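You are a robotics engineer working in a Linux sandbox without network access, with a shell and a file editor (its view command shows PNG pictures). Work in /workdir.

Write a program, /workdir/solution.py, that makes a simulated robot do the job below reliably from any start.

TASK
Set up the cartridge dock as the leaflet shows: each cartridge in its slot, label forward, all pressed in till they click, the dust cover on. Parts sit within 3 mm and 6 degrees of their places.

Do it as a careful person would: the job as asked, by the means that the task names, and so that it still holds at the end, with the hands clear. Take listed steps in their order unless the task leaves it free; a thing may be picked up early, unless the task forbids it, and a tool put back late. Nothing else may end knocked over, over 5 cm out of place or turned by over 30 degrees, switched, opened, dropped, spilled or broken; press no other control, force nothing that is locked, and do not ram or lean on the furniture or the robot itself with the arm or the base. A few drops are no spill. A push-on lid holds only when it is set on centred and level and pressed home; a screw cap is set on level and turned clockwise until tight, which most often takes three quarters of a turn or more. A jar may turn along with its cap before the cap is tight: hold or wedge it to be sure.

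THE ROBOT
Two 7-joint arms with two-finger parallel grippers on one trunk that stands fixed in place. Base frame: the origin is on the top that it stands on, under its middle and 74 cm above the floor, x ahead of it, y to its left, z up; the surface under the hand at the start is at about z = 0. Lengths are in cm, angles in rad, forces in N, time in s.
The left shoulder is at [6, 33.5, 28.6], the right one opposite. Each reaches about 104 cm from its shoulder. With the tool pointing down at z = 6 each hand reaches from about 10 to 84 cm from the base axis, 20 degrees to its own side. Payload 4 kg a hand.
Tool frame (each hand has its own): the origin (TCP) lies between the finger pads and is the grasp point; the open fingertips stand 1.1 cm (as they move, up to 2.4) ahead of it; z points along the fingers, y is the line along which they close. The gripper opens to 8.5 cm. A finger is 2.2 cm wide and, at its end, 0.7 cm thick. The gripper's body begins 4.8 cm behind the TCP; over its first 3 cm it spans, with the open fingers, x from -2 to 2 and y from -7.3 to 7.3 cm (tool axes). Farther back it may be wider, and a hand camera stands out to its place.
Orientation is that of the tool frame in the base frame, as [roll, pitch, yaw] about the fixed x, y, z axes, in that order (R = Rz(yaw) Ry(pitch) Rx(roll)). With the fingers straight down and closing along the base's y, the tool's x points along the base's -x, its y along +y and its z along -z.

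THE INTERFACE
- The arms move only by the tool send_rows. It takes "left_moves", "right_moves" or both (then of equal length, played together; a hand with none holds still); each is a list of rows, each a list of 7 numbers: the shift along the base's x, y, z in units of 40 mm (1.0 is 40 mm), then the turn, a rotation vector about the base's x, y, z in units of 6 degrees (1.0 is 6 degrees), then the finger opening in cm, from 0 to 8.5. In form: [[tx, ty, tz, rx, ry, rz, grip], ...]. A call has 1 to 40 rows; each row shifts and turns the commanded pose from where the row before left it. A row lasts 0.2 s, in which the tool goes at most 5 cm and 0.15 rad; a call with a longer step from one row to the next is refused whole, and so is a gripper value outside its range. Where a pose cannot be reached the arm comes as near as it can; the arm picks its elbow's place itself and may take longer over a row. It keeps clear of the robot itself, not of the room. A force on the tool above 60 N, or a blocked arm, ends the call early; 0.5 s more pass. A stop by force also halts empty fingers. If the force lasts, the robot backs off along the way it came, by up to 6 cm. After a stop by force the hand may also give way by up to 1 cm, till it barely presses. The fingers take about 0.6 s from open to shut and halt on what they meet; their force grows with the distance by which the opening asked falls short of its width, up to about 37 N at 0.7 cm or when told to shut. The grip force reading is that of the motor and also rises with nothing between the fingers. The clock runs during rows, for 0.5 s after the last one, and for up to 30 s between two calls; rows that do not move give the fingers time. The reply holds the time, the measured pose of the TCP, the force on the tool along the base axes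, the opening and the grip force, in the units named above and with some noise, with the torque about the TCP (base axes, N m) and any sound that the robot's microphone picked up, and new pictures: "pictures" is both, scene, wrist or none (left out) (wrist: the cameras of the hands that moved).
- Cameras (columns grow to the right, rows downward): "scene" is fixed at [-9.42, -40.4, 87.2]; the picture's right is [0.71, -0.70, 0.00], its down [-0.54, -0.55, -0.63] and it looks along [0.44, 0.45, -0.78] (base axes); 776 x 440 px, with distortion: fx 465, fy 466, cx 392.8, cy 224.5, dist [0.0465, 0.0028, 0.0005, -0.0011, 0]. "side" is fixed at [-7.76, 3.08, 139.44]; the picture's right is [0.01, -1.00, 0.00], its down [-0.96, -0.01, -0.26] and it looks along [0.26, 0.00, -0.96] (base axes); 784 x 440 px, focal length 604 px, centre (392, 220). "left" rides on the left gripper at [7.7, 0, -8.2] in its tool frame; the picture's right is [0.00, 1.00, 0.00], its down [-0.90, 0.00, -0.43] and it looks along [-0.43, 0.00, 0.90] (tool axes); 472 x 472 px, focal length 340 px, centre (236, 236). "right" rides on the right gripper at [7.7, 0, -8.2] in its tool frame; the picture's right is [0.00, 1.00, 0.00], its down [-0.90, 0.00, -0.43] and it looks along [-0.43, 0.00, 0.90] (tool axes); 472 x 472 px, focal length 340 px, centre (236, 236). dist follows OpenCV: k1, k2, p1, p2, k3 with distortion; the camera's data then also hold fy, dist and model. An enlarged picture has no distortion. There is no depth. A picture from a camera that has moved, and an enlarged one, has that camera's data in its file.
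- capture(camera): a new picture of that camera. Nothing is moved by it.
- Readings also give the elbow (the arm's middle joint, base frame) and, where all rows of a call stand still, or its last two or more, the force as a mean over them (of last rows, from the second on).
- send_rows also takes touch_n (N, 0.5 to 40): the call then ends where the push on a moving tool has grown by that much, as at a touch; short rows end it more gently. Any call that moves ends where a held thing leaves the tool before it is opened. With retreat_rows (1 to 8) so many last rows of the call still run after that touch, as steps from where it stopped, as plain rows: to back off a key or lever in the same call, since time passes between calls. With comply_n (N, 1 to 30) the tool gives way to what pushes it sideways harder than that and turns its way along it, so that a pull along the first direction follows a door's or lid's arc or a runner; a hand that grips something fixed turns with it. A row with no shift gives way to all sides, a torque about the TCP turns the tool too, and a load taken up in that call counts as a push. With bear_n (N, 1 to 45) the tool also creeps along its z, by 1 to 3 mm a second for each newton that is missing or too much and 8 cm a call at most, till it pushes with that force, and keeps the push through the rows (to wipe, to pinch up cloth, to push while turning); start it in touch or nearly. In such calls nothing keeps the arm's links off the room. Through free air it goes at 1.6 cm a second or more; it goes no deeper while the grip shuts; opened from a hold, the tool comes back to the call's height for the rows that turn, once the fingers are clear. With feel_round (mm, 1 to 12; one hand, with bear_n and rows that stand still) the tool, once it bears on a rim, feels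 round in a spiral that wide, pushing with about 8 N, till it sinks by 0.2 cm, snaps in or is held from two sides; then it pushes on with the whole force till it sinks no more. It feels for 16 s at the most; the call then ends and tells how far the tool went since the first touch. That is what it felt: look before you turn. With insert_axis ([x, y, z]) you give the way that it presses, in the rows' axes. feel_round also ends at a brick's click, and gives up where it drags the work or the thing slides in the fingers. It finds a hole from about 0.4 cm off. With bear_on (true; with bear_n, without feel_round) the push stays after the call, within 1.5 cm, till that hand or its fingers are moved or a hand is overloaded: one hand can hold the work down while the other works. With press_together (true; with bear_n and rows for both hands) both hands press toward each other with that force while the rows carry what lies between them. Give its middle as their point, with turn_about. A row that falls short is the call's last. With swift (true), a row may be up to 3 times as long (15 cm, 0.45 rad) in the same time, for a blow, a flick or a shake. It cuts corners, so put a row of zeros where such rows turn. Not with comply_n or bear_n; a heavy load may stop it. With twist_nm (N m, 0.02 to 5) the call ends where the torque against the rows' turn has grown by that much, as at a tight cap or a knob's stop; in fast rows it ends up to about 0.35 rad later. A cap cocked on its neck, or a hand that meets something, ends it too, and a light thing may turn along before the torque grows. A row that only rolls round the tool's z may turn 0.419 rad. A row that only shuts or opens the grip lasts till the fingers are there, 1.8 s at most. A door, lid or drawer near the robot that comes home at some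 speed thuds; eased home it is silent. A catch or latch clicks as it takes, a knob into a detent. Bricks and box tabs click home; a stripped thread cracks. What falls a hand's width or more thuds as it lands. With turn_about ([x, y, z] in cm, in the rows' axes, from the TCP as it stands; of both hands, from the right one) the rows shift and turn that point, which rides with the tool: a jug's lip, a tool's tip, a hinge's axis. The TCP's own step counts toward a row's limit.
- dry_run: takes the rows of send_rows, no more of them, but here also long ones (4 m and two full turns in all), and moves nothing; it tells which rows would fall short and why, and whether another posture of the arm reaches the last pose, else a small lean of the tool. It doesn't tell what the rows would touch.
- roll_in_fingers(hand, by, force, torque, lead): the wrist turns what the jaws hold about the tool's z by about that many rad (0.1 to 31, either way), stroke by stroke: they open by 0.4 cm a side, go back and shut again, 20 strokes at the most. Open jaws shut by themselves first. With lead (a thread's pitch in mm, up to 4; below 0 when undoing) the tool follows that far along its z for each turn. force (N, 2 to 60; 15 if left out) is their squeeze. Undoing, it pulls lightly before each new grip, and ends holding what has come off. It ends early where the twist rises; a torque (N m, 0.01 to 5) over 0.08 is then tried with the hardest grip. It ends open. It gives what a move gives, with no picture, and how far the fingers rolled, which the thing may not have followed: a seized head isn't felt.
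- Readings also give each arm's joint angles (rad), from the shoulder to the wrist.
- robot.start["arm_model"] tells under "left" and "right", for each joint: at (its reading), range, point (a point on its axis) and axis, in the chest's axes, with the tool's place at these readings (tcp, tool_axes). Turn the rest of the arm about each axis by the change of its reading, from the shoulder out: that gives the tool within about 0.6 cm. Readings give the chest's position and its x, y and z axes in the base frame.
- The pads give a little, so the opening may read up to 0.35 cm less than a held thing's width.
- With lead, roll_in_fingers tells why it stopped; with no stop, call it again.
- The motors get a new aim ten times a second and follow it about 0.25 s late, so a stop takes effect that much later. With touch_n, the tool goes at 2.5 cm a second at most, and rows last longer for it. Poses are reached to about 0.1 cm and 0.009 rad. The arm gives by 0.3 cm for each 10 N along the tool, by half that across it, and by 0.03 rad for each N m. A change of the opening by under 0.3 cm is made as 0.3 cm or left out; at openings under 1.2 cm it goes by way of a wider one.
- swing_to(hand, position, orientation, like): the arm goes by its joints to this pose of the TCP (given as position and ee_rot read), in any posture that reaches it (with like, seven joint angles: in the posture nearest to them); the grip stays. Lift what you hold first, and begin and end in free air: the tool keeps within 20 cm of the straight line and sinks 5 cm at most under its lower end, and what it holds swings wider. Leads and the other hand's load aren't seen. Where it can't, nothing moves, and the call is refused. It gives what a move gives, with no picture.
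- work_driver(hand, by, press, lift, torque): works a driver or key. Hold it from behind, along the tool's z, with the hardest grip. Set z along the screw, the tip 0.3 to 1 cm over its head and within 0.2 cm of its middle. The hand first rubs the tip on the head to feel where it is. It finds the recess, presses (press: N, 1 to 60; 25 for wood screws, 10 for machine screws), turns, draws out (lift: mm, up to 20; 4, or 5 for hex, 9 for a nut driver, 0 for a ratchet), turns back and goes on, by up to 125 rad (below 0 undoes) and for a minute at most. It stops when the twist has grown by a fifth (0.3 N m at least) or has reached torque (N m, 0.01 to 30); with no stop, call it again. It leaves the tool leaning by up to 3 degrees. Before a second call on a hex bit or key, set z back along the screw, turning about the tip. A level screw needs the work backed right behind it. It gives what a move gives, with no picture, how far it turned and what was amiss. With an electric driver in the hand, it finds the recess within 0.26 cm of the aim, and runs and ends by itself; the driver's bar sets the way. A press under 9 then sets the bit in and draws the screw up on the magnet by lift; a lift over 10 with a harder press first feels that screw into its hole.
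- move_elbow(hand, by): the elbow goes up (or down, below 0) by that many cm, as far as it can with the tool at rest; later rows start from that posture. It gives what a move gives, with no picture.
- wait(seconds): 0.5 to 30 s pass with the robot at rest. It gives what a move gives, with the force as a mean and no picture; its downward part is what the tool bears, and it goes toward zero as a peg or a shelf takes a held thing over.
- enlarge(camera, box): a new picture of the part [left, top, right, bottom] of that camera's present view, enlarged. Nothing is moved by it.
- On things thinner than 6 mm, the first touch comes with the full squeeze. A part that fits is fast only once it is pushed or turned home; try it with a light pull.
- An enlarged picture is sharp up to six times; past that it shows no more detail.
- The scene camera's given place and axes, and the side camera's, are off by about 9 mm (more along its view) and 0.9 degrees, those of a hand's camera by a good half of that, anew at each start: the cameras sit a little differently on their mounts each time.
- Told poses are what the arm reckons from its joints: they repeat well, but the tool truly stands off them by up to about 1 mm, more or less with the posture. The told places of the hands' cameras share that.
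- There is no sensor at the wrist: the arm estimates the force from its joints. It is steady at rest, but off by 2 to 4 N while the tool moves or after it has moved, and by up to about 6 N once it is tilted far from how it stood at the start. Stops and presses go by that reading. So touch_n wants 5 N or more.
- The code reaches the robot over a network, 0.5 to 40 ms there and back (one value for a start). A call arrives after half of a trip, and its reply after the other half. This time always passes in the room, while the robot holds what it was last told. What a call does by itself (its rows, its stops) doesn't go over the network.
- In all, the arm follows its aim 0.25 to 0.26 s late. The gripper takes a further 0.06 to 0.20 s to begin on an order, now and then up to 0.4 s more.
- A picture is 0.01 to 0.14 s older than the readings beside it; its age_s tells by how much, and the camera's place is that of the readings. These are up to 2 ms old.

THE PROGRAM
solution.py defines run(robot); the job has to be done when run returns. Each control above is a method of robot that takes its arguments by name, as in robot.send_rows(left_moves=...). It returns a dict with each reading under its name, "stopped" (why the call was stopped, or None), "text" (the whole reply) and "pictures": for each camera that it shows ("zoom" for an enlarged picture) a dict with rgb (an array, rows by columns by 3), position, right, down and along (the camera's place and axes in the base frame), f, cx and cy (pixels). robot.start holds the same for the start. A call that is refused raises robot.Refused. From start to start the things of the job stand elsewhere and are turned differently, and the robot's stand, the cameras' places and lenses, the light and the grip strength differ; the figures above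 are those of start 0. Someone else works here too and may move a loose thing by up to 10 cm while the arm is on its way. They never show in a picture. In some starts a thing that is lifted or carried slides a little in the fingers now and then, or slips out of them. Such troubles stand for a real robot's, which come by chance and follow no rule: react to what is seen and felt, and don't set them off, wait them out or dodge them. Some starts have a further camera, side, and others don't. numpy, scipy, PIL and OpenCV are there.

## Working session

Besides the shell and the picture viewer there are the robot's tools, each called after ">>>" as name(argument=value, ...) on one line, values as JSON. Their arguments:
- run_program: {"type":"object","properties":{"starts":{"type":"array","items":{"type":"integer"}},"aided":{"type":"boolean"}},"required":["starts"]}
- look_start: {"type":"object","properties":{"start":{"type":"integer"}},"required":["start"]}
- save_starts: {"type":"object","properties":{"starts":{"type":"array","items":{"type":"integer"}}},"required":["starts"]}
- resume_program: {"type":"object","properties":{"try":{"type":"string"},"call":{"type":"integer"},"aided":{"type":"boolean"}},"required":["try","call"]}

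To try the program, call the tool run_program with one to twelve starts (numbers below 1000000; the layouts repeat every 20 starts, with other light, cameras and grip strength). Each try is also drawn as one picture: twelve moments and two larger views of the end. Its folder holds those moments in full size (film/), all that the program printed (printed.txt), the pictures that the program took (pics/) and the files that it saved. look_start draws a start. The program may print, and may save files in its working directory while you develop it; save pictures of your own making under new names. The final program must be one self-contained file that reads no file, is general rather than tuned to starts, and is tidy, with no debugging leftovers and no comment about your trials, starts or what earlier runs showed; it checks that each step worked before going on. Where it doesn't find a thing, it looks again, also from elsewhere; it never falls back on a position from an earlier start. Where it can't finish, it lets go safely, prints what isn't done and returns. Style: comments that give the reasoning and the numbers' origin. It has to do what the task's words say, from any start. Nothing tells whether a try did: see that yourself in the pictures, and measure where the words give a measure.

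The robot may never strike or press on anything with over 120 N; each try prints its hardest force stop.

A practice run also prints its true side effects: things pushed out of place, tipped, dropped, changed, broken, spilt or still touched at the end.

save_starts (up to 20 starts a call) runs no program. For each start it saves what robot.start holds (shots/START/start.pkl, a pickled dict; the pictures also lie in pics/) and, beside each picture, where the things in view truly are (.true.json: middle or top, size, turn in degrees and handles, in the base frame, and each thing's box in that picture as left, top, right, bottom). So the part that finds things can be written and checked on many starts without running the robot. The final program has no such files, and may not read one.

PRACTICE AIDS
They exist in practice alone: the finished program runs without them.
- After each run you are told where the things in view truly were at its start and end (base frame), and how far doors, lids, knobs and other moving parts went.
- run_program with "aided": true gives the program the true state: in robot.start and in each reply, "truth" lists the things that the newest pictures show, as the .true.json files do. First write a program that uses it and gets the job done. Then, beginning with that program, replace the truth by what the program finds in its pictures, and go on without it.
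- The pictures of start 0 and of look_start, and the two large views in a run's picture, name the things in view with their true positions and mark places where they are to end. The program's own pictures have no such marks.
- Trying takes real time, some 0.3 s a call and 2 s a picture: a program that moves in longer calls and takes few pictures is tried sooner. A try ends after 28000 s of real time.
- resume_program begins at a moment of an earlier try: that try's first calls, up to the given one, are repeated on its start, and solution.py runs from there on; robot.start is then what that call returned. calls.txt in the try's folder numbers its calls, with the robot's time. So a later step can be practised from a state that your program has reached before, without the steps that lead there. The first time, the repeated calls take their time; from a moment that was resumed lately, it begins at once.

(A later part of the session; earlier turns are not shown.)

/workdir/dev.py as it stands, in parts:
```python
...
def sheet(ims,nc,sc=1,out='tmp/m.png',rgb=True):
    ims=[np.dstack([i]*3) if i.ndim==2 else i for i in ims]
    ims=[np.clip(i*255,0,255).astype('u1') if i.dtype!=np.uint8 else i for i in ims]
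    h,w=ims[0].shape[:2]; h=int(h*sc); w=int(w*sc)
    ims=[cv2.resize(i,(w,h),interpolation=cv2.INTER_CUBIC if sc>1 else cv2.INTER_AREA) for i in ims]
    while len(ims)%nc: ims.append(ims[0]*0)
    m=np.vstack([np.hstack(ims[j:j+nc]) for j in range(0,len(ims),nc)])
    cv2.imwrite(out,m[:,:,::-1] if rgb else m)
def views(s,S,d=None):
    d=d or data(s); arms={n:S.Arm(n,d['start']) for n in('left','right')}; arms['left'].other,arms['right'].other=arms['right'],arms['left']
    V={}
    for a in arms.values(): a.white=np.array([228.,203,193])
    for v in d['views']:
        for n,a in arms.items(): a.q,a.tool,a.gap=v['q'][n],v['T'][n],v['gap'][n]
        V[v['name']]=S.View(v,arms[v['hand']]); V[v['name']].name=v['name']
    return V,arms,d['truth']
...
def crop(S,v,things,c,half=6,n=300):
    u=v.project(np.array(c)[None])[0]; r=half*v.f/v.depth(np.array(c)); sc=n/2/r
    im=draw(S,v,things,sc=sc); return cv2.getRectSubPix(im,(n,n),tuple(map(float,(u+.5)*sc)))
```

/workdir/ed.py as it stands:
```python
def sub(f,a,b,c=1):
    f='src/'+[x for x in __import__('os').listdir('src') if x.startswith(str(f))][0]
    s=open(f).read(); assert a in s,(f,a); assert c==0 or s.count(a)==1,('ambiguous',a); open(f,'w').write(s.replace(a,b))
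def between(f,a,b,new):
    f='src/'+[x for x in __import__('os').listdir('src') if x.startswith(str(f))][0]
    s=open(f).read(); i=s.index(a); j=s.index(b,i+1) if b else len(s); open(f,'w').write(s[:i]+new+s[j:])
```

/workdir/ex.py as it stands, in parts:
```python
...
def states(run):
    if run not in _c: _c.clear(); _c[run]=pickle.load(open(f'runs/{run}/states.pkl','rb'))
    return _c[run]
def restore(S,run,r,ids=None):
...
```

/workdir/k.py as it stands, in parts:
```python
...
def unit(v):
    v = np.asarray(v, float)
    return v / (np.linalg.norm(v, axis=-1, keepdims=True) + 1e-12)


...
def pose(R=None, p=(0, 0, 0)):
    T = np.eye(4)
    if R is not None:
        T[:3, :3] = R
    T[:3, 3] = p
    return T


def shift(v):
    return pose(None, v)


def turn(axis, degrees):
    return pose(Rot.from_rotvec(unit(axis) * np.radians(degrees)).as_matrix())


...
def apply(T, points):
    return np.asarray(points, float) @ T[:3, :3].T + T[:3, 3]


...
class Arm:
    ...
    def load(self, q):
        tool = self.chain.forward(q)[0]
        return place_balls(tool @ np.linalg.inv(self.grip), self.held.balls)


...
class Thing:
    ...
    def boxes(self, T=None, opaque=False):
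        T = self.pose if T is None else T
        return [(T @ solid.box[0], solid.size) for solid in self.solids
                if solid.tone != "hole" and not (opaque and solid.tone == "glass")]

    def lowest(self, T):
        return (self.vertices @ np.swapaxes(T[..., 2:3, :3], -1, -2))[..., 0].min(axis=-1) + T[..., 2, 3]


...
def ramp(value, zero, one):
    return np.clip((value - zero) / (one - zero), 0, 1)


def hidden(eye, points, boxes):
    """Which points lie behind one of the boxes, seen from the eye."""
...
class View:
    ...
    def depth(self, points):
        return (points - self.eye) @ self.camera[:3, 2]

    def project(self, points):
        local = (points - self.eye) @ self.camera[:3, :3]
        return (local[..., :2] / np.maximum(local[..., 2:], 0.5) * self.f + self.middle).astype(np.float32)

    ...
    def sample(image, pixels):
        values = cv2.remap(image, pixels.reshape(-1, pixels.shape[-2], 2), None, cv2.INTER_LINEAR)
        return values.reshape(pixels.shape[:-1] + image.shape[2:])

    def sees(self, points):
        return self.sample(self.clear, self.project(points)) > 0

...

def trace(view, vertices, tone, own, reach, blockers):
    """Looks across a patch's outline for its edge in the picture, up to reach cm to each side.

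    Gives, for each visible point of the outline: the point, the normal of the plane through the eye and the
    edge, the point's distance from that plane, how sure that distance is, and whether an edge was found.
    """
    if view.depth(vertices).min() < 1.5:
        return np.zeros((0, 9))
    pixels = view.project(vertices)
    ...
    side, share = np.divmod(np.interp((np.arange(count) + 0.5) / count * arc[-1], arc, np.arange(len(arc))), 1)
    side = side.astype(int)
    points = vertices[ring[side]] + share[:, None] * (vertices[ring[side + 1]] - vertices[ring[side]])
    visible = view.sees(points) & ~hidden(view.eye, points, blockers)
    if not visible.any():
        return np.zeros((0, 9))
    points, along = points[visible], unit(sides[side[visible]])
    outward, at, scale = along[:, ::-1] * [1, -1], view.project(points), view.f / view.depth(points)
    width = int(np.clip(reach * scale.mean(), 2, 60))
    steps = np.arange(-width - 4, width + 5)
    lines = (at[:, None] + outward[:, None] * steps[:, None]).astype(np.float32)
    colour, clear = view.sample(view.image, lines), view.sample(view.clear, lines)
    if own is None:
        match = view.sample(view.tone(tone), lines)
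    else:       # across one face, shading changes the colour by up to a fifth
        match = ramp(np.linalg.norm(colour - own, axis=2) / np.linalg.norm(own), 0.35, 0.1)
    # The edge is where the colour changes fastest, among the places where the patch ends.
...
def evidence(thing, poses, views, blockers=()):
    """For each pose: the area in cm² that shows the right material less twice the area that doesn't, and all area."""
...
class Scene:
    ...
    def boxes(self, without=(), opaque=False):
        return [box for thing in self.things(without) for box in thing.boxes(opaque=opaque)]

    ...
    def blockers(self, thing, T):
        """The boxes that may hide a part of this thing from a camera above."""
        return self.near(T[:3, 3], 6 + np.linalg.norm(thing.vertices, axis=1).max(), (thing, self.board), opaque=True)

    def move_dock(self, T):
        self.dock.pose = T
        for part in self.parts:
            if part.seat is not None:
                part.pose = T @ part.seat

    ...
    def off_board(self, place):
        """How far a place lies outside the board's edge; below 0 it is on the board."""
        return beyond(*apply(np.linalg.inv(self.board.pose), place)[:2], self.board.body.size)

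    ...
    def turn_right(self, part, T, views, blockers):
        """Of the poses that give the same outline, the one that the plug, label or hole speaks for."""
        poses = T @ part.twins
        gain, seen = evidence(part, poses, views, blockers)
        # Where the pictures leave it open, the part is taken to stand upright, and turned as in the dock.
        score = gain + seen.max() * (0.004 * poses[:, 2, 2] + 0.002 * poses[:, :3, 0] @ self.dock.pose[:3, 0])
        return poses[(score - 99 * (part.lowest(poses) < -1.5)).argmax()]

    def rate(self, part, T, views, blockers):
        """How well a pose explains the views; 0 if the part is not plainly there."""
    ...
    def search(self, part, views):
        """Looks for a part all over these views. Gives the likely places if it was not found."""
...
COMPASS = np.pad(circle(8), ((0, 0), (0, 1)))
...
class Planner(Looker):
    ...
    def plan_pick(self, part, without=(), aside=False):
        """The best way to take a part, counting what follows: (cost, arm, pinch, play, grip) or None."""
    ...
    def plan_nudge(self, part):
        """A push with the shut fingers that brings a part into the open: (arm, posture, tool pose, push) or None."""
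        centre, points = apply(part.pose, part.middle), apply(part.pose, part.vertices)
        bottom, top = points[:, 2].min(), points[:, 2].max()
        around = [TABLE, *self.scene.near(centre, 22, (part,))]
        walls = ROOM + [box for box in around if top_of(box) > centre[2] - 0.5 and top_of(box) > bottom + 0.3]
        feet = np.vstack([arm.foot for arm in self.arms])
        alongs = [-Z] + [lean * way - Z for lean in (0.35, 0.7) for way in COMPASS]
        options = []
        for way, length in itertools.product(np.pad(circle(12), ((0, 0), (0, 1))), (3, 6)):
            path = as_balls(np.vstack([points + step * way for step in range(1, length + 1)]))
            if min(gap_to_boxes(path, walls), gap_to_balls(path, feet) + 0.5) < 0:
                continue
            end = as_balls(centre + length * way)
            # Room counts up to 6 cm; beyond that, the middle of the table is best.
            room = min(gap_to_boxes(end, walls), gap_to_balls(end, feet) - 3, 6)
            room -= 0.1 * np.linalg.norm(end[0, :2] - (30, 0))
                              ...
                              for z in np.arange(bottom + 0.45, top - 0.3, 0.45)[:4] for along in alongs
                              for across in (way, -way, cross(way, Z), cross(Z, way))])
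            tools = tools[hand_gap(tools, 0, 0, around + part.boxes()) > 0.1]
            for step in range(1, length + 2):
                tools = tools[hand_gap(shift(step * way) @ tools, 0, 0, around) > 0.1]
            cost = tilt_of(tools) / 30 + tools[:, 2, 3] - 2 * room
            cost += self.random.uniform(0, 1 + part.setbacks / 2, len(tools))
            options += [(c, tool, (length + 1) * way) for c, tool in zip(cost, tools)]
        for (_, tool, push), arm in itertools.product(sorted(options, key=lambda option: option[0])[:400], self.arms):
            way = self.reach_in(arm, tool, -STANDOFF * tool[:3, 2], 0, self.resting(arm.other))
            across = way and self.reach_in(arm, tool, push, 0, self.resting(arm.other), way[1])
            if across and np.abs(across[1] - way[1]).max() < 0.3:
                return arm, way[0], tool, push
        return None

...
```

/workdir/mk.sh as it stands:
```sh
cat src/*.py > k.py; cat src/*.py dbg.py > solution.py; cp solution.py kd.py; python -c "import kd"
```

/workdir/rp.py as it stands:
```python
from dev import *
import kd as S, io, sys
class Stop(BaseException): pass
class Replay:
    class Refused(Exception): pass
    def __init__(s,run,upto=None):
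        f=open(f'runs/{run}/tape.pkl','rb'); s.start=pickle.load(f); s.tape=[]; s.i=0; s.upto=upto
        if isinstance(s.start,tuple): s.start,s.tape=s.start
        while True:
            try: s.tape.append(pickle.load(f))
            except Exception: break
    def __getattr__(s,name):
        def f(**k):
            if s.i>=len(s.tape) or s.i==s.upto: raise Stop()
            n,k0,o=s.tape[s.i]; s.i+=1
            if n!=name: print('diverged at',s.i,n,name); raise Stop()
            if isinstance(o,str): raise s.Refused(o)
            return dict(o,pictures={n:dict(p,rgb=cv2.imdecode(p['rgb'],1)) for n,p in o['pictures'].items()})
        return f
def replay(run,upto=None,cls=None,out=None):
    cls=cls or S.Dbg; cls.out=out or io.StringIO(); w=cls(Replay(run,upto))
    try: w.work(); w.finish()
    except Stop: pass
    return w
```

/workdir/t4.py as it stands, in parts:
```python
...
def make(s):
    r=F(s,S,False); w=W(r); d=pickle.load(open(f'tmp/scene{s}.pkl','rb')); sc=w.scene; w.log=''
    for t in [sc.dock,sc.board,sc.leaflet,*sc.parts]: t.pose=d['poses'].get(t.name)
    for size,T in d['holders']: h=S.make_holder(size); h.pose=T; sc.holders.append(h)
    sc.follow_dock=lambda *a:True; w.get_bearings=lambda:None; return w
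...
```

>>> run_program(starts=[2419,119,133,147,150,176], aided=true)

```text
start 2419: the program ran to its end; ended at 1170 s after 769 calls; force stops 0; side effects: none; picture: runs/027_start2419/film.png
truly, at the start (base frame, cm): dust cover middle [46.4, 39.2, 4.1], turned -93.0 degrees; purple design cartridge middle [17.5, -16.0, 1.7], turned -119.0 degrees; yellow design cartridge middle [33.1, -20.8, 1.7], turned -124.0 degrees; green design cartridge middle [30.8, 34.8, 1.7], turned -6.0 degrees; red design cartridge middle [18.0, 21.5, 1.7], turned 129.0 degrees; blue design cartridge middle [14.9, 27.4, 1.3], turned -178.0 degrees; orange design cartridge middle [19.9, 14.6, 3.7], turned -58.0 degrees; link stick middle [22.0, 8.0, 3.2], turned -90.0 degrees; selector knob middle [15.5, -25.1, 1.4], turned 34.0 degrees; cartridge dock middle [36.0, 8.0, 3.2], turned -90.0 degrees; dock leaflet middle [59.5, 8.0, 13.3], turned -90.0 degrees; blue project board middle [32.5, 8.0, 1.0], turned -90.0 degrees
truly, at the end (base frame, cm): dust cover middle [46.4, 39.2, 4.1], turned -93.0 degrees; purple design cartridge middle [17.5, -16.0, 1.7], turned -119.0 degrees; yellow design cartridge middle [33.1, -20.8, 1.7], turned -124.0 degrees; green design cartridge middle [38.3, 4.9, 5.8], turned -90.0 degrees; red design cartridge middle [18.0, 21.5, 1.7], turned 129.0 degrees; blue design cartridge middle [14.9, 27.4, 1.3], turned -178.0 degrees; orange design cartridge middle [33.7, 5.0, 5.7], turned -90.0 degrees; link stick middle [39.0, -1.4, 5.2], turned -90.0 degrees; selector knob middle [15.5, -25.1, 1.4], turned 34.0 degrees
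undone ['purple cartridge', 'yellow cartridge', 'red cartridge', 'blue cartridge', 'knob', 'dust cover'] setbacks [0, 0, 0, 0, 0, 0, 1, 0, 0] time 1170 cpu 82

start 119: the program ran to its end; ended at 1149 s after 745 calls; force stops 0; side effects: none; picture: runs/027_start119/film.png
truly, at the start (base frame, cm): dust cover middle [46.4, 39.2, 4.1], turned -93.0 degrees; purple design cartridge middle [17.5, -16.0, 1.7], turned -119.0 degrees; yellow design cartridge middle [33.1, -20.8, 1.7], turned -124.0 degrees; green design cartridge middle [30.8, 34.8, 1.7], turned -6.0 degrees; red design cartridge middle [18.0, 21.5, 1.7], turned 129.0 degrees; blue design cartridge middle [14.9, 27.4, 1.3], turned -178.0 degrees; orange design cartridge middle [19.9, 14.6, 3.7], turned -58.0 degrees; link stick middle [22.0, 8.0, 3.2], turned -90.0 degrees; selector knob middle [15.5, -25.1, 1.4], turned 34.0 degrees; cartridge dock middle [36.0, 8.0, 3.2], turned -90.0 degrees; dock leaflet middle [59.5, 8.0, 13.3], turned -90.0 degrees; blue project board middle [32.5, 8.0, 1.0], turned -90.0 degrees
truly, at the end (base frame, cm): dust cover middle [46.4, 39.2, 4.1], turned -93.0 degrees; purple design cartridge middle [17.6, -16.0, 1.7], turned -119.0 degrees; yellow design cartridge middle [33.2, -20.8, 1.7], turned -124.0 degrees; green design cartridge middle [39.1, 5.1, 5.7], turned -91.0 degrees; red design cartridge middle [18.1, 21.5, 1.7], turned 129.0 degrees; blue design cartridge middle [14.8, 27.4, 1.3], turned -178.0 degrees; orange design cartridge middle [34.4, 5.2, 5.7], turned -92.0 degrees; link stick middle [39.6, -1.3, 5.2], turned 89.0 degrees; selector knob middle [15.5, -25.1, 1.4], turned 33.0 degrees
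undone ['purple cartridge', 'yellow cartridge', 'red cartridge', 'blue cartridge', 'knob', 'dust cover'] setbacks [0, 0, 0, 0, 0, 0, 5, 0, 0] time 1149 cpu 93

start 133: the program ran to its end; ended at 1357 s after 829 calls; force stops 0; side effects: none; picture: runs/027_start133/film.png
truly, at the start (base frame, cm): dust cover middle [41.0, 25.5, 4.3], turned -90.0 degrees; purple design cartridge middle [13.8, -1.9, 1.1], turned 101.0 degrees; yellow design cartridge middle [27.6, -6.4, 1.7], turned -5.0 degrees; green design cartridge middle [31.2, 28.8, 1.7], turned -177.0 degrees; red design cartridge middle [25.2, 28.5, 1.7], turned 166.0 degrees; blue design cartridge middle [19.4, 0.2, 1.7], turned 35.0 degrees; orange design cartridge middle [25.0, -25.2, 1.7], turned -114.0 degrees; link stick middle [22.0, 3.0, 3.2], turned -90.0 degrees; selector knob middle [22.9, -33.5, 0.9], turned 68.0 degrees; dock leaflet middle [60.1, 4.7, 13.3], turned -91.0 degrees; cartridge dock middle [36.0, 3.0, 3.2], turned -90.0 degrees; blue project board middle [32.5, 3.0, 1.0], turned -90.0 degrees
truly, at the end (base frame, cm): dust cover middle [41.0, 25.5, 4.3], turned -90.0 degrees; purple design cartridge middle [13.7, -1.9, 1.1], turned 101.0 degrees; yellow design cartridge middle [38.4, -19.4, 1.7], turned -30.0 degrees; green design cartridge middle [38.3, 0.0, 5.7], turned -91.0 degrees; red design cartridge middle [25.2, 28.5, 1.7], turned 166.0 degrees; blue design cartridge middle [19.4, 0.3, 1.7], turned 35.0 degrees; orange design cartridge middle [33.7, 0.0, 5.7], turned -90.0 degrees; link stick middle [38.9, -6.4, 5.2], turned -89.0 degrees; selector knob middle [22.9, -33.5, 0.9], turned 68.0 degrees
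undone ['purple cartridge', 'yellow cartridge', 'red cartridge', 'blue cartridge', 'knob', 'dust cover'] setbacks [0, 0, 0, 0, 0, 0, 1, 0, 0] time 1357 cpu 118

start 147: the program ran to its end; ended at 1348 s after 868 calls; force stops 0; side effects: none; picture: runs/027_start147/film.png
truly, at the start (base frame, cm): dust cover middle [43.0, 39.7, 4.3], turned 74.0 degrees; purple design cartridge middle [18.7, 31.0, 1.7], turned -94.0 degrees; yellow design cartridge middle [33.8, -16.6, 1.7], turned 39.0 degrees; green design cartridge middle [28.4, 31.8, 1.7], turned 93.0 degrees; red design cartridge middle [18.9, -16.3, 1.7], turned 110.0 degrees; blue design cartridge middle [14.8, 20.9, 1.3], turned 59.0 degrees; orange design cartridge middle [24.4, 22.4, 3.7], turned 38.0 degrees; link stick middle [22.0, 8.0, 3.2], turned -90.0 degrees; selector knob middle [16.8, -26.1, 1.4], turned 26.0 degrees; dock leaflet middle [59.5, 8.0, 13.3], turned -90.0 degrees; cartridge dock middle [36.0, 8.0, 3.2], turned -90.0 degrees; blue project board middle [32.5, 8.0, 1.0], turned -90.0 degrees
truly, at the end (base frame, cm): dust cover middle [43.0, 39.7, 4.3], turned 74.0 degrees; purple design cartridge middle [18.7, 31.0, 1.7], turned -94.0 degrees; yellow design cartridge middle [33.8, -16.6, 1.7], turned 39.0 degrees; green design cartridge middle [38.1, 5.0, 5.8], turned -91.0 degrees; red design cartridge middle [18.9, -16.3, 1.7], turned 110.0 degrees; blue design cartridge middle [14.7, 20.9, 1.3], turned 60.0 degrees; orange design cartridge middle [33.3, 5.0, 5.8], turned -91.0 degrees; link stick middle [38.5, -1.4, 5.2], turned 90.0 degrees; selector knob middle [16.8, -26.1, 1.4], turned 26.0 degrees
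undone ['purple cartridge', 'yellow cartridge', 'red cartridge', 'blue cartridge', 'knob', 'dust cover'] setbacks [0, 0, 0, 0, 0, 0, 1, 0, 0] time 1348 cpu 107

start 150: the program ran to its end; ended at 1312 s after 822 calls; force stops 0; side effects: none; picture: runs/027_start150/film.png
truly, at the start (base frame, cm): dust cover middle [41.0, 30.5, 4.3], turned -90.0 degrees; purple design cartridge middle [14.0, -4.6, 1.2], turned 13.0 degrees; yellow design cartridge middle [30.6, -17.4, 1.7], turned 105.0 degrees; green design cartridge middle [29.3, 35.9, 1.7], turned -10.0 degrees; red design cartridge middle [15.6, -9.9, 1.5], turned -76.0 degrees; blue design cartridge middle [15.2, 33.7, 1.4], turned 28.0 degrees; orange design cartridge middle [22.6, 4.3, 1.7], turned 89.0 degrees; link stick middle [22.0, 8.0, 3.2], turned -90.0 degrees; selector knob middle [14.1, -28.6, 0.9], turned 159.0 degrees; dock leaflet middle [59.5, 8.0, 13.3], turned -90.0 degrees; cartridge dock middle [36.0, 8.0, 3.2], turned -90.0 degrees; blue project board middle [32.5, 8.0, 1.0], turned -90.0 degrees
truly, at the end (base frame, cm): dust cover middle [41.0, 30.5, 4.3], turned -90.0 degrees; purple design cartridge middle [14.0, -4.6, 1.2], turned 13.0 degrees; yellow design cartridge middle [30.6, -17.4, 1.7], turned 105.0 degrees; green design cartridge middle [38.3, 5.0, 5.7], turned -90.0 degrees; red design cartridge middle [30.4, 36.6, 1.7], turned -30.0 degrees; blue design cartridge middle [15.2, 33.7, 1.4], turned 28.0 degrees; orange design cartridge middle [33.7, 5.0, 5.7], turned -89.0 degrees; link stick middle [39.0, -1.3, 5.2], turned -90.0 degrees; selector knob middle [14.1, -28.6, 0.9], turned 159.0 degrees
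undone ['purple cartridge', 'yellow cartridge', 'red cartridge', 'blue cartridge', 'knob', 'dust cover'] setbacks [0, 0, 0, 0, 0, 0, 1, 0, 0] time 1312 cpu 94

start 176: the program ran to its end; ended at 1361 s after 837 calls; force stops 0; side effects: none; picture: runs/027_start176/film.png
truly, at the start (base frame, cm): dust cover middle [41.4, 23.3, 4.3], turned -93.0 degrees; purple design cartridge middle [14.0, 16.5, 1.3], turned 149.0 degrees; yellow design cartridge middle [34.3, -31.3, 1.7], turned -126.0 degrees; green design cartridge middle [30.5, 28.1, 1.7], turned 105.0 degrees; red design cartridge middle [18.3, 13.3, 1.7], turned 3.0 degrees; blue design cartridge middle [15.3, 22.0, 1.5], turned -140.0 degrees; orange design cartridge middle [14.5, -21.7, 1.3], turned -65.0 degrees; link stick middle [22.0, -2.0, 3.2], turned -90.0 degrees; selector knob middle [21.6, -31.9, 1.8], turned -176.0 degrees; dock leaflet middle [59.5, -2.0, 13.3], turned -90.0 degrees; cartridge dock middle [36.0, -2.0, 3.2], turned -90.0 degrees; blue project board middle [32.5, -2.0, 1.0], turned -90.0 degrees
truly, at the end (base frame, cm): dust cover middle [41.4, 23.3, 4.3], turned -93.0 degrees; purple design cartridge middle [14.0, 16.5, 1.3], turned 149.0 degrees; yellow design cartridge middle [34.3, -31.3, 1.7], turned -126.0 degrees; green design cartridge middle [38.3, -5.0, 5.7], turned -90.0 degrees; red design cartridge middle [18.3, 13.3, 1.7], turned 3.0 degrees; blue design cartridge middle [15.3, 22.0, 1.5], turned -140.0 degrees; orange design cartridge middle [33.7, -5.0, 5.7], turned -90.0 degrees; link stick middle [39.0, -11.4, 5.2], turned 90.0 degrees; selector knob middle [21.6, -31.9, 1.8], turned -176.0 degrees
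undone ['purple cartridge', 'yellow cartridge', 'red cartridge', 'blue cartridge', 'knob', 'dust cover'] setbacks [0, 0, 0, 0, 0, 0, 0, 0, 0] time 1361 cpu 83
```

```bash
cd /workdir && for r in runs/027_*; do echo "== $r"; grep -E "SETBACK in (locate|take|press|nudge|hand_over|set_down|confirm)|Setback|nudge |set_down " $r/log.txt | cut -c1-150 | grep -v "SETBACK in" | head -14; grep "locate -> " $r/log.txt | awk '{print}' | python -c "
import sys,re,numpy as np
o=[]
for l in sys.stdin:
    m=re.search(r'true (\[.*?\]) t(\S+) err (\[.*?\])',l)
    if m: o.append(f'{l.split()[0]}:{np.linalg.norm(eval(m[3])):.1f}')
print(' '.join(o))"; done
```

```text
== runs/027_start119
Setback: the link stick slipped out of the right hand.
Setback: the link stick slipped out of the right hand.
Setback: the link stick slipped out of the right hand.
Setback: the link stick slipped out of the right hand.
Setback: the link stick slipped out of the left hand.
Setback: the link stick slipped out of the right hand.
Setback: the link stick slipped out of the right hand.
Setback: the link stick slipped out of the left hand.
 495  799.4 c  64  nudge link stick
Setback: there was no room for the fingers round the link stick.
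Setback: there was no room for the fingers round the link stick.
Setback: the fingers closed to 3.2 cm instead of 4.6 cm.
Setback: the fingers closed to 3.3 cm instead of 4.6 cm.
Setback: there was no room for the fingers round the link stick.
57:0.1 75:0.1 143:0.1 185:0.0 224:0.1 265:0.0 301:0.1 339:0.0 375:0.0 420:0.1 459:0.0 495:0.1 520:0.1 530:1.4 559:1.4 582:0.1 592:1.4 612:1.4 636:0.1 647:0.0 656:0.1 666:0.0 676:0.1 686:0.1
== runs/027_start133
Setback: the link stick slipped out of the right hand.
Setback: the link stick slipped out of the right hand.
Setback: the link stick slipped out of the left hand.
Setback: the link stick slipped out of the right hand.
Setback: the link stick slipped out of the right hand.
Setback: the link stick slipped out of the left hand.
Setback: the link stick slipped out of the right hand.
 456  780.0 c  77  nudge link stick
Setback: there was no room for the fingers round the link stick.
Setback: the link stick slipped out of the right hand.
Setback: the link stick slipped out of the right hand.
Setback: the link stick slipped out of the right hand.
Setback: the link stick slipped out of the left hand.
 656 1112.7 c 109  set_down right
60:0.1 127:0.1 191:0.1 229:0.1 265:0.2 306:0.1 342:0.1 381:0.1 417:0.1 456:0.2 486:0.1 523:1.4 559:0.1 599:0.1 635:0.1 644:0.1 673:0.1 700:0.1 739:1.4 762:0.2
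== runs/027_start147
Setback: the link stick slipped out of the right hand.
Setback: the link stick slipped out of the left hand.
Setback: the link stick slipped out of the left hand.
 280  464.1 c  38  nudge link stick
Setback: there was no room for the fingers round the link stick.
Setback: the link stick slipped out of the left hand.
Setback: there was no room for the fingers round the link stick.
Setback: there was no room for the fingers round the link stick.
Setback: there was no room for the fingers round the link stick.
Setback: there was no room for the fingers round the link stick.
Setback: there was no room for the fingers round the link stick.
Setback: the fingers closed to 0.0 cm instead of 4.6 cm.
Setback: the link stick slipped out of the left hand.
Setback: the link stick slipped out of the right hand.
59:0.1 122:0.1 166:0.1 204:0.0 239:0.1 280:0.1 306:0.1 342:0.1 351:0.1 361:0.1 371:0.1 381:0.1 391:0.1 414:0.1 451:0.1 489:0.1 529:0.1 565:0.1 602:0.1 621:0.1 659:0.1 694:0.1 731:1.4 796:0.1
== runs/027_start150
Setback: the link stick slipped out of the right hand.
Setback: the link stick slipped out of the right hand.
Setback: the link stick slipped out of the left hand.
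 323  544.4 c  47  set_down left
Setback: the link stick slipped out of the left hand.
Setback: the link stick slipped out of the right hand.
Setback: the link stick slipped out of the left hand.
Setback: the link stick slipped out of the left hand.
Setback: the link stick slipped out of the left hand.
Setback: the link stick slipped out of the right hand.
Setback: the link stick slipped out of the left hand.
Setback: the link stick slipped out of the right hand.
Setback: the link stick slipped out of the right hand.
 692 1130.8 c  84  nudge link stick
58:0.1 122:0.1 182:0.0 225:0.1 262:0.1 299:0.1 308:0.1 343:0.1 383:0.1 421:0.1 459:0.1 502:0.1 539:0.1 576:0.1 615:0.1 651:0.0 692:0.1 722:0.1 751:0.0
== runs/027_start176
Setback: the link stick slipped out of the right hand.
Setback: the link stick slipped out of the left hand.
Setback: the link stick slipped out of the right hand.
Setback: the link stick slipped out of the left hand.
Setback: the link stick slipped out of the right hand.
Setback: the link stick slipped out of the right hand.
Setback: the link stick slipped out of the left hand.
 463  758.1 c  48  nudge link stick
Setback: there was no room for the fingers round the link stick.
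Setback: the link stick slipped out of the right hand.
Setback: the link stick slipped out of the left hand.
Setback: the link stick slipped out of the right hand.
Setback: the link stick slipped out of the left hand.
 642 1055.3 c  70  nudge link stick
58:0.1 129:0.1 195:0.1 231:0.1 270:0.1 310:0.1 351:0.1 386:0.1 422:0.1 463:0.1 490:0.1 530:0.1 568:0.1 603:0.2 642:0.2 670:0.1 697:0.1 725:0.1 766:0.2
== runs/027_start2419
Setback: the link stick slipped out of the right hand.
Setback: the link stick slipped out of the left hand.
Setback: there was no room for the fingers round the link stick.
Setback: there was no room for the fingers round the link stick.
 255  411.7 c  38  nudge link stick
Setback: there was no room for the fingers round the link stick.
Setback: there was no room for the fingers round the link stick.
Setback: there was no room for the fingers round the link stick.
Setback: the link stick slipped out of the left hand.
Setback: the link stick slipped out of the right hand.
Setback: the link stick slipped out of the left hand.
Setback: the link stick slipped out of the right hand.
Setback: the link stick slipped out of the left hand.
Setback: the link stick slipped out of the right hand.
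58:0.1 121:0.1 163:0.0 199:0.1 236:0.1 246:0.1 255:0.1 280:0.1 290:0.1 300:0.1 339:0.1 377:0.0 415:0.1 453:1.4 491:0.1 528:0.1 569:0.1 604:0.1 639:0.1 675:0.1 703:0.0
```

```bash
cd /workdir && export OMP_NUM_THREADS=1 OPENBLAS_NUM_THREADS=1 && (timeout 560 python ex.py 027_start2419 027_start119 027_start133 & timeout 560 python ex.py 027_start147 027_start150 027_start176; wait)
```

```text
027_start147 78 868 868 MB 405
027_start150 73 822 822 MB 665
027_start176 72 837 837 MB 676
027_start2419 70 769 769 MB 384
027_start119 69 745 745 MB 598
027_start133 75 829 829 MB 612
```

```bash
cd /workdir && export OMP_NUM_THREADS=1 OPENBLAS_NUM_THREADS=1 && cat > stickset.py <<'EOF'
# every close look at the stick, with its pose turned the true way
from ex import *
import k as S
out=[]
for f in sorted(glob.glob('runs/*/states.pkl')):
    run=f.split('/')[1]; R=states(run)['recs']
    for i,r in enumerate(R[:-1]):
        t=r['truth'].get('link stick')
        if r['kind']!='review' or r.get('target') is None or not t or t['n']<r['n']-1 or r['seats']['link stick'] is not None or len(r['views'])<2: continue
        T=R[i+1]['poses'].get('link stick')
        if T is None or np.linalg.norm(r['target']-t['centre'])>11 or any(a['held']=='link stick' for a in R[i+1]['arms'].values()): continue
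        d=(np.array(t['centre'])-T[:3,3]); a=d@T[:3,2]
        if abs(abs(a)-0.7)>0.3 or np.linalg.norm(d)>1.05: continue
        out.append(dict(run=run,i=i,T=T if a<0 else T@S.turn(S.X,180),wrong=a>0,n=r['n']))
pickle.dump(out,open('tmp/stick.pkl','wb')); print(len(out),sum(o['wrong'] for o in out),len({o['run'] for o in out}))
ims=[]
for o in [o for o in out if o['wrong']]:
    r=states(o['run'])['recs'][o['i']]; w,V,P=restore(S,o['run'],r); print(o['run'],o['n'],o['T'][:3,3].round(1),o['T'][2,2].round(2),len(V))
    ims+=[crop(S,v,[],o['T'][:3,3],4,220) for v in (V*2)[:3]]
sheet(ims[:36],6)
EOF
python stickset.py; grep -n "def crop" -A8 dev.py
```

```text
293 14 43
027_start119 530 [39.6  8.2  4.8] 0.05 3
027_start119 559 [39.6  8.3  4.8] 0.03 3
027_start119 592 [39.8  8.2  4.8] 0.03 3
027_start119 612 [39.8  8.2  4.7] 0.05 3
027_start133 514 [35.9 -3.9  5.2] -0.27 3
027_start133 523 [35.9 -3.9  5.2] -0.28 3
027_start133 739 [36.1  3.4  4.8] 0.01 3
027_start147 722 [30.9 -0.1  5.3] 0.06 3
027_start147 731 [31.  -0.1  5.2] 0.07 3
027_start176 298 [32.8  5.7  4.8] 0.02 3
027_start176 517 [37.6  2.   5.1] 0.0 3
027_start2419 366 [37.9 -2.7  4.7] 0.01 3
027_start2419 444 [33.8  9.4  4.7] 0.02 3
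027_start2419 453 [33.8  9.4  4.7] 0.01 3
54:def crop(S,v,things,c,half=6,n=300):
55-    u=v.project(np.array(c)[None])[0]; r=half*v.f/v.depth(np.array(c)); sc=n/2/r
56-    im=draw(S,v,things,sc=sc); return cv2.getRectSubPix(im,(n,n),tuple(map(float,(u+.5)*sc)))
```

View /workdir/tmp/m.png

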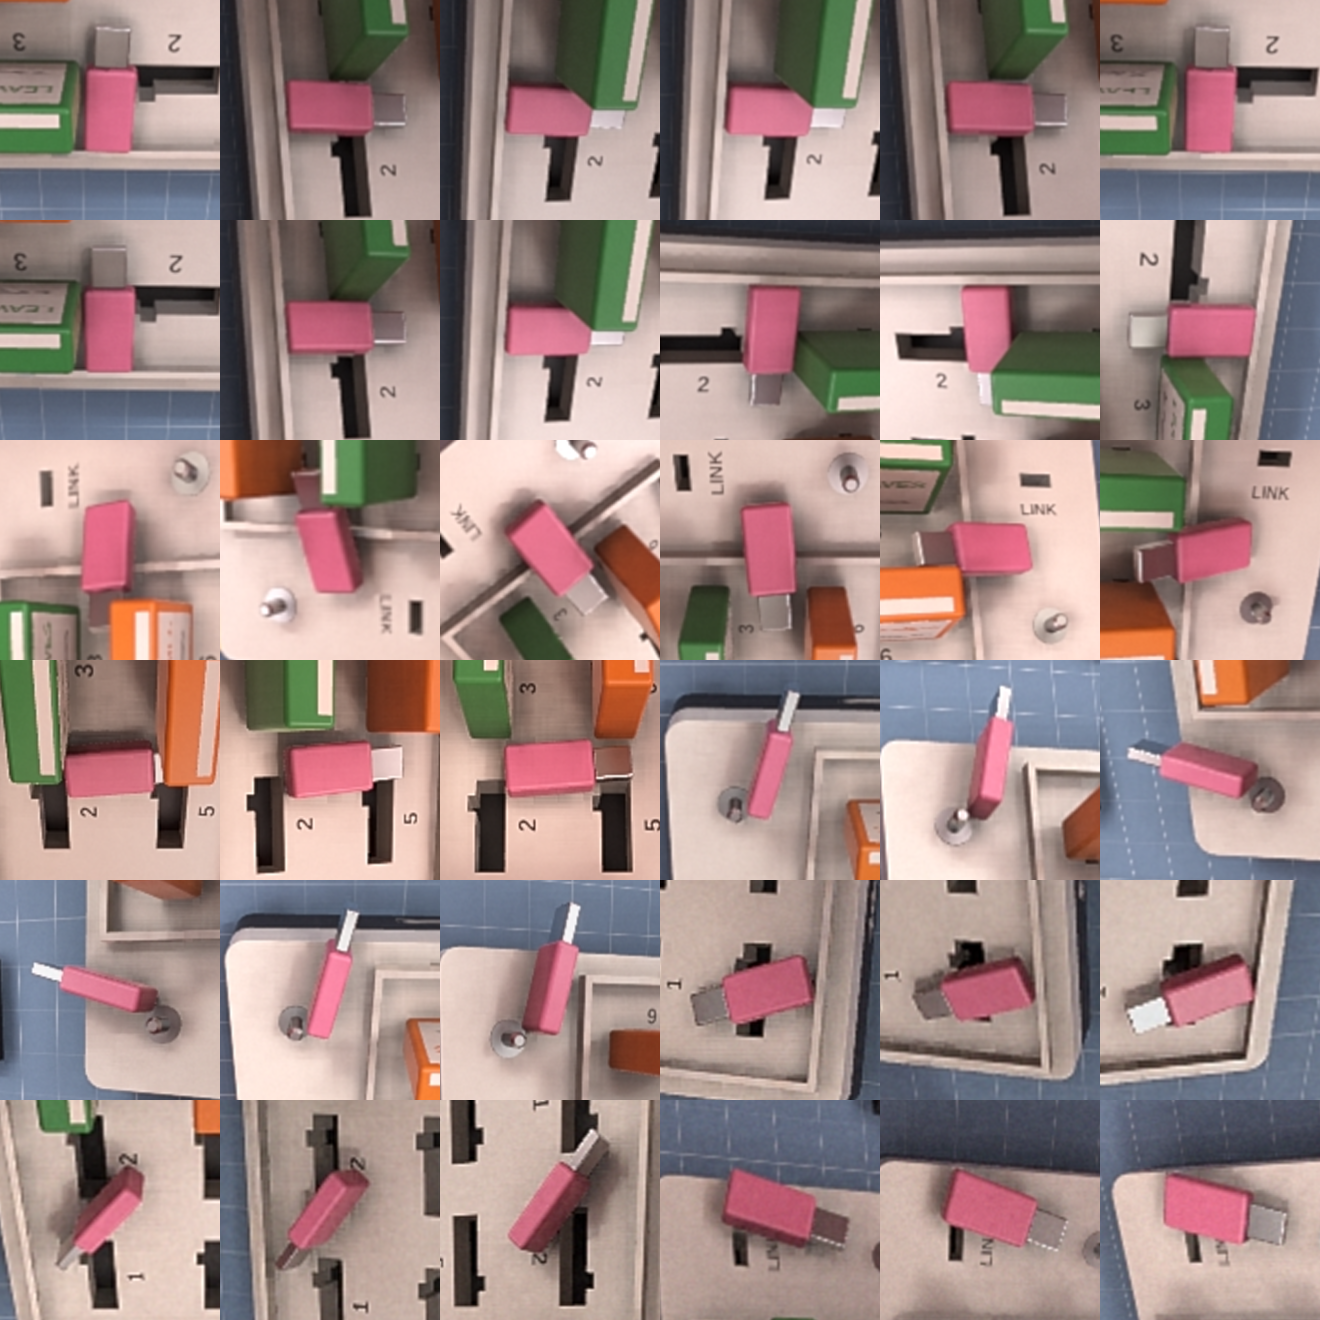

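```bash
cd /workdir && export OMP_NUM_THREADS=1 OPENBLAS_NUM_THREADS=1 && cat > d28.py <<'EOF'
from ex import *
import k as S
from k import *
def prof(view,vertices,blockers):
    if view.depth(vertices).min()<1.5: return np.zeros((0,13))
    pixels=view.project(vertices); ring=cv2.convexHull(pixels,returnPoints=False)[:,0]; ring=np.append(ring,ring[0])
    sides=np.diff(pixels[ring],axis=0); arc=np.concatenate([[0],np.cumsum(np.linalg.norm(sides,axis=1))]); count=int(np.clip(arc[-1]/5,8,120))
    side,share=np.divmod(np.interp((np.arange(count)+0.5)/count*arc[-1],arc,np.arange(len(arc))),1); side=side.astype(int)
    points=vertices[ring[side]]+share[:,None]*(vertices[ring[side+1]]-vertices[ring[side]])
    visible=view.sees(points)&~hidden(view.eye,points,blockers)
    if not visible.any(): return np.zeros((0,13))
    points,along=points[visible],unit(sides[side[visible]]); outward,at=along[:,::-1]*[1,-1],view.project(points)
    steps=np.arange(-7,8); c=view.sample(view.image,(at[:,None]+outward[:,None]*steps[:,None]).astype(np.float32))
    return np.linalg.norm(c[:,2:]-c[:,:-2],axis=2)/(np.linalg.norm(c,axis=2).mean(axis=1,keepdims=True)+.1)
D=pickle.load(open('tmp/stick.pkl','rb'))
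for o in D:
    r=states(o['run'])['recs'][o['i']]; w,V,P=restore(S,o['run'],r); p=P['link stick']; bl=w.scene.blockers(p,o['T'])
    poses=np.array([o['T'],o['T']@turn(X,180)]); o['gain'],o['seen']=evidence(p,poses,V,bl); o['low']=p.lowest(poses)
    o['prof']=[np.vstack([prof(v,apply(T,p.solids[1].vertices),bl+p.boxes(T)[:1]) for v in V]) for T in poses]
pickle.dump(D,open('tmp/stick2.pkl','wb'))
EOF
timeout 570 python d28.py; cat > d29.py <<'EOF'
import pickle,numpy as np
from k import ramp
D=pickle.load(open('tmp/stick2.pkl','rb'))
g=np.array([o['gain'][0]-o['gain'][1] for o in D]); up=np.array([o['T'][2,2]>0.9 for o in D]); print(up.sum(),'upright; gain wrong',(g<0).sum(),np.sort(g)[:16].round(1))
for w in (1,2):
 for lo,hi in ((0.02,0.06),(0.03,0.1),(0.05,0.15)):
  for base in (0.5,0.65):
    s=np.array([[ (ramp(p[:,6-w:7+w].max(axis=1),lo,hi)-base).sum() if len(p) else 0 for p in o['prof']] for o in D]); d=s[:,0]-s[:,1]
    print(w,lo,hi,base,'wrong',(d<0).sum(),np.sort(d[~up])[:5].round(0),np.sort(d[up])[:4].round(0),'|',[(k,int((d*k+g<0).sum()),(d*k+g).min().round(1)) for k in (0.3,0.6,1)])
EOF
python d29.py | sed 's/np.float64//g'
```

```text
118 upright; gain wrong 14 [-2.4 -1.9 -1.9 -1.6 -1.3 -1.1 -0.9 -0.8 -0.8 -0.7 -0.6 -0.5 -0.1 -0.
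  0.1  0.3]
1 0.02 0.06 0.5 wrong 111 [-2.  1.  2.  2.  2.] [-14. -13. -12. -12.] | [(0.3, 0, (0.7)), (0.6, 1, (-0.6)), (1, 13, (-5.5))]
1 0.02 0.06 0.65 wrong 55 [-0.  2.  2.  3.  3.] [-7. -7. -5. -5.] | [(0.3, 0, (1.1)), (0.6, 0, (1.5)), (1, 0, (0.1))]
1 0.03 0.1 0.5 wrong 44 [-1.  4.  5.  5.  6.] [-7. -7. -6. -6.] | [(0.3, 0, (1.5)), (0.6, 0, (1.3)), (1, 0, (0.7))]
1 0.03 0.1 0.65 wrong 8 [1. 4. 4. 5. 6.] [-3. -2. -2. -2.] | [(0.3, 0, (2.0)), (0.6, 0, (2.2)), (1, 0, (2.6))]
1 0.05 0.15 0.5 wrong 8 [-1.  3.  5.  6.  6.] [-7. -4. -3. -3.] | [(0.3, 0, (0.9)), (0.6, 0, (1.4)), (1, 0, (1.1))]
1 0.05 0.15 0.65 wrong 2 [1. 2. 4. 5. 5.] [-3. -0.  1.  1.] | [(0.3, 0, (1.4)), (0.6, 0, (2.3)), (1, 0, (2.6))]
2 0.02 0.06 0.5 wrong 122 [-3. -0. -0. -0.  1.] [-18. -17. -17. -17.] | [(0.3, 0, (0.2)), (0.6, 8, (-1.5)), (1, 64, (-7.9))]
2 0.02 0.06 0.65 wrong 110 [-1.  0.  0.  1.  2.] [-12. -12. -10. -10.] | [(0.3, 0, (0.5)), (0.6, 0, (0.9)), (1, 5, (-2.0))]
2 0.03 0.1 0.5 wrong 113 [-3.  3.  3.  5.  5.] [-14. -13. -13. -12.] | [(0.3, 0, (0.8)), (0.6, 1, (-0.1)), (1, 12, (-4.5))]
2 0.03 0.1 0.65 wrong 58 [-2.  3.  3.  4.  5.] [-9. -7. -6. -5.] | [(0.3, 0, (1.3)), (0.6, 0, (0.8)), (1, 0, (0.1))]
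2 0.05 0.15 0.5 wrong 59 [-4.  3.  3.  5.  7.] [-7. -7. -7. -7.] | [(0.3, 0, (0.7)), (0.6, 1, (-0.4)), (1, 1, (-1.9))]
2 0.05 0.15 0.65 wrong 13 [-2.  2.  3.  6.  6.] [-3. -3. -3. -2.] | [(0.3, 0, (1.1)), (0.6, 0, (0.5)), (1, 1, (-0.4))]
```

```bash
cd /workdir && export OMP_NUM_THREADS=1 OPENBLAS_NUM_THREADS=1 && cat > e5.py <<'EOF'
from ed import *
between(55,'def trace(view','''    width = int(np.clip(reach''','''def outline(view, vertices, blockers):
    """The visible points of a convex patch's outline, five pixels apart, and the outline's direction at each."""
    if view.depth(vertices).min() < 1.5:
        return np.zeros((0, 3)), np.zeros((0, 2))
    pixels = view.project(vertices)
    ring = cv2.convexHull(pixels, returnPoints=False)[:, 0]
    ring = np.append(ring, ring[0])
    sides = np.diff(pixels[ring], axis=0)
    arc = np.concatenate([[0], np.cumsum(np.linalg.norm(sides, axis=1))])
    count = int(np.clip(arc[-1] / 5, 8, 120))
    side, share = np.divmod(np.interp((np.arange(count) + 0.5) / count * arc[-1], arc, np.arange(len(arc))), 1)
    side = side.astype(int)
    points = vertices[ring[side]] + share[:, None] * (vertices[ring[side + 1]] - vertices[ring[side]])
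    visible = view.sees(points) & ~hidden(view.eye, points, blockers)
    return points[visible], unit(sides[side[visible]])


def sharpness(view, vertices, blockers):
    """Adds up, along a patch's outline, 0.3 for each point on an edge of any colour and -0.7 for each other one."""
    points, along = outline(view, vertices, blockers)
    if not len(points):
        return 0
    lines = view.project(points)[:, None] + (along[:, None, ::-1] * [1, -1]) * np.arange(-2, 3)[:, None]
    colour = view.sample(view.image, lines.astype(np.float32))
    change = np.linalg.norm(colour[:, 2:] - colour[:, :-2], axis=2).max(axis=1)
    # Grain and shading change the colour by up to 4 % in two pixels.
    return (ramp(change / (np.linalg.norm(colour, axis=2).mean(axis=1) + 0.1), 0.04, 0.11) - 0.7).sum()


def trace(view, vertices, tone, own, reach, blockers):
    """Looks across a patch's outline for its edge in the picture, up to reach cm to each side.

    Gives, for each visible point of the outline: the point, the normal of the plane through the eye and the
    edge, the point's distance from that plane, how sure that distance is, and whether an edge was found.
    """
    points, along = outline(view, vertices, blockers)
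    if not len(points):
        return np.zeros((0, 9))
    outward, at, scale = along[:, ::-1] * [1, -1], view.project(points), view.f / view.depth(points)
''')
sub(60,'''        gain, seen = evidence(part, poses, views, blockers)
        # Where the pictures''','''        gain, seen = evidence(part, poses, views, blockers)
        # Bare metal mirrors what is round it, so on the white deck only its outline gives it away.
        for solid, view in itertools.product(part.solids, views):
            if solid.tone == "metal":
                gain += [0.7 * sharpness(view, apply(T, solid.vertices), blockers + part.boxes(T)[:1]) for T in poses]
        # Where the pictures''')
EOF
PYTHONPATH=. python e5.py && sh mk.sh && cat > d30.py <<'EOF'
from ex import *
import k as S
D=pickle.load(open('tmp/stick.pkl','rb'))[int(sys.argv[1])::2]; bad=0; miss=0
for o in D:
    r=states(o['run'])['recs'][o['i']]; w,V,P=restore(S,o['run'],r); p=P['link stick']; w.scene.search(p,V)
    if p.pose is None or p.views[:1]==[] : miss+=1; print('miss',o['run'],o['n'])
    elif p.pose[:3,2]@o['T'][:3,2]<0.9: bad+=1; print('bad',o['run'],o['n'],o['T'][:3,3].round(1),(p.pose[:3,2]@o['T'][:3,2]).round(2))
print(len(D),bad,miss)
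EOF
(timeout 570 python d30.py 0 & timeout 570 python d30.py 1; wait)
```

```text
miss 017_start41 324
147 0 1
bad 027_start119 214 [22.6 -4.9  1.9] 0.72
146 1 0
```

```bash
cd /workdir && export OMP_NUM_THREADS=1 OPENBLAS_NUM_THREADS=1 && cat > d31.py <<'EOF'
from t4 import *
w=make(19); sc=w.scene; p=sc.parts[int(sys.argv[1])]
for q in sc.parts[:7]:
    if q is not p: q.seat=q.goals[0]
sc.move_dock(sc.dock.pose); rng=np.random.default_rng(1); t0=time.time()
face=S.turn(S.Y,90) if p is not sc.knob else np.eye(4)
ys=range(20,57,6); print(p.name,list(ys))
for x in (3,7,11,15,19):
    row=''
    for y in ys:
        if np.hypot(x-6,y-33.5)<7.5: row+=' .. '; continue
        row+=' '
        for yaw in (0,90):
            p.pose=S.shift((x,y,-p.lowest(face)+S.BOARD_TOP*(sc.off_board(np.array([x,y,0.]))<0)))@S.turn(S.Z,yaw)@face
            row+='g' if w.plan_pick(p,aside=True) else 'n' if w.plan_nudge(p) else 'X'
        row+=' '
    print(f'{x:3d}',row,round(time.time()-t0),flush=True)
EOF
(timeout 560 python d31.py 6 > tmp/a.txt & timeout 560 python d31.py 0 > tmp/b.txt; wait); cat tmp/a.txt tmp/b.txt
```

```text
link stick [20, 26, 32, 38, 44, 50, 56]
  3  gg  nn  ..  ..  XX  gn  gg  9
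  7  gg  XX  ..  ..  XX  gn  gn  18
 11  gg  nn  ..  ..  XX  gn  gg  25
 15  gg  gg  XX  XX  nX  gn  gg  29
 19  gg  gg  gg  nn  gX  gg  gg  31
purple cartridge [20, 26, 32, 38, 44, 50, 56]
  3  gg  ng  ..  ..  gg  gg  gg  3
  7  gg  gg  ..  ..  gg  gg  gg  4
 11  gg  gg  ..  ..  gg  gg  gg  5
 15  gg  gg  gg  gg  gg  gg  gg  6
 19  gg  gg  gg  gg  gg  gg  gg  6
```

```bash
cd /workdir && export OMP_NUM_THREADS=1 OPENBLAS_NUM_THREADS=1 && cat > e6.py <<'EOF'
from ed import *
sub(80,'''for lean in (0.35, 0.7) for way in COMPASS]
        options = []''','''for lean in (0.35, 0.7, 1.1) for way in COMPASS]
        options = []''')
sub(80,'''        for (_, tool, push), arm in itertools.product(sorted(options, key=lambda option: option[0])[:400], self.arms):
''','''        for (_, tool, push), arm in itertools.product(sorted(options, key=lambda option: option[0]), self.arms):
''')
EOF
cp -r src tmp/src_e6 && PYTHONPATH=. python e6.py && sh mk.sh && timeout 560 python d31.py 6
```

```text
link stick [20, 26, 32, 38, 44, 50, 56]
  3  gg  nn  ..  ..  XX  gn  gg  9
  7  gg  XX  ..  ..  XX  gn  gn  18
 11  gg  nn  ..  ..  XX  gn  gg  25
 15  gg  gg  XX  XX  nX  gn  gg  28
 19  gg  gg  gg  nn  gX  gg  gg  30
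```

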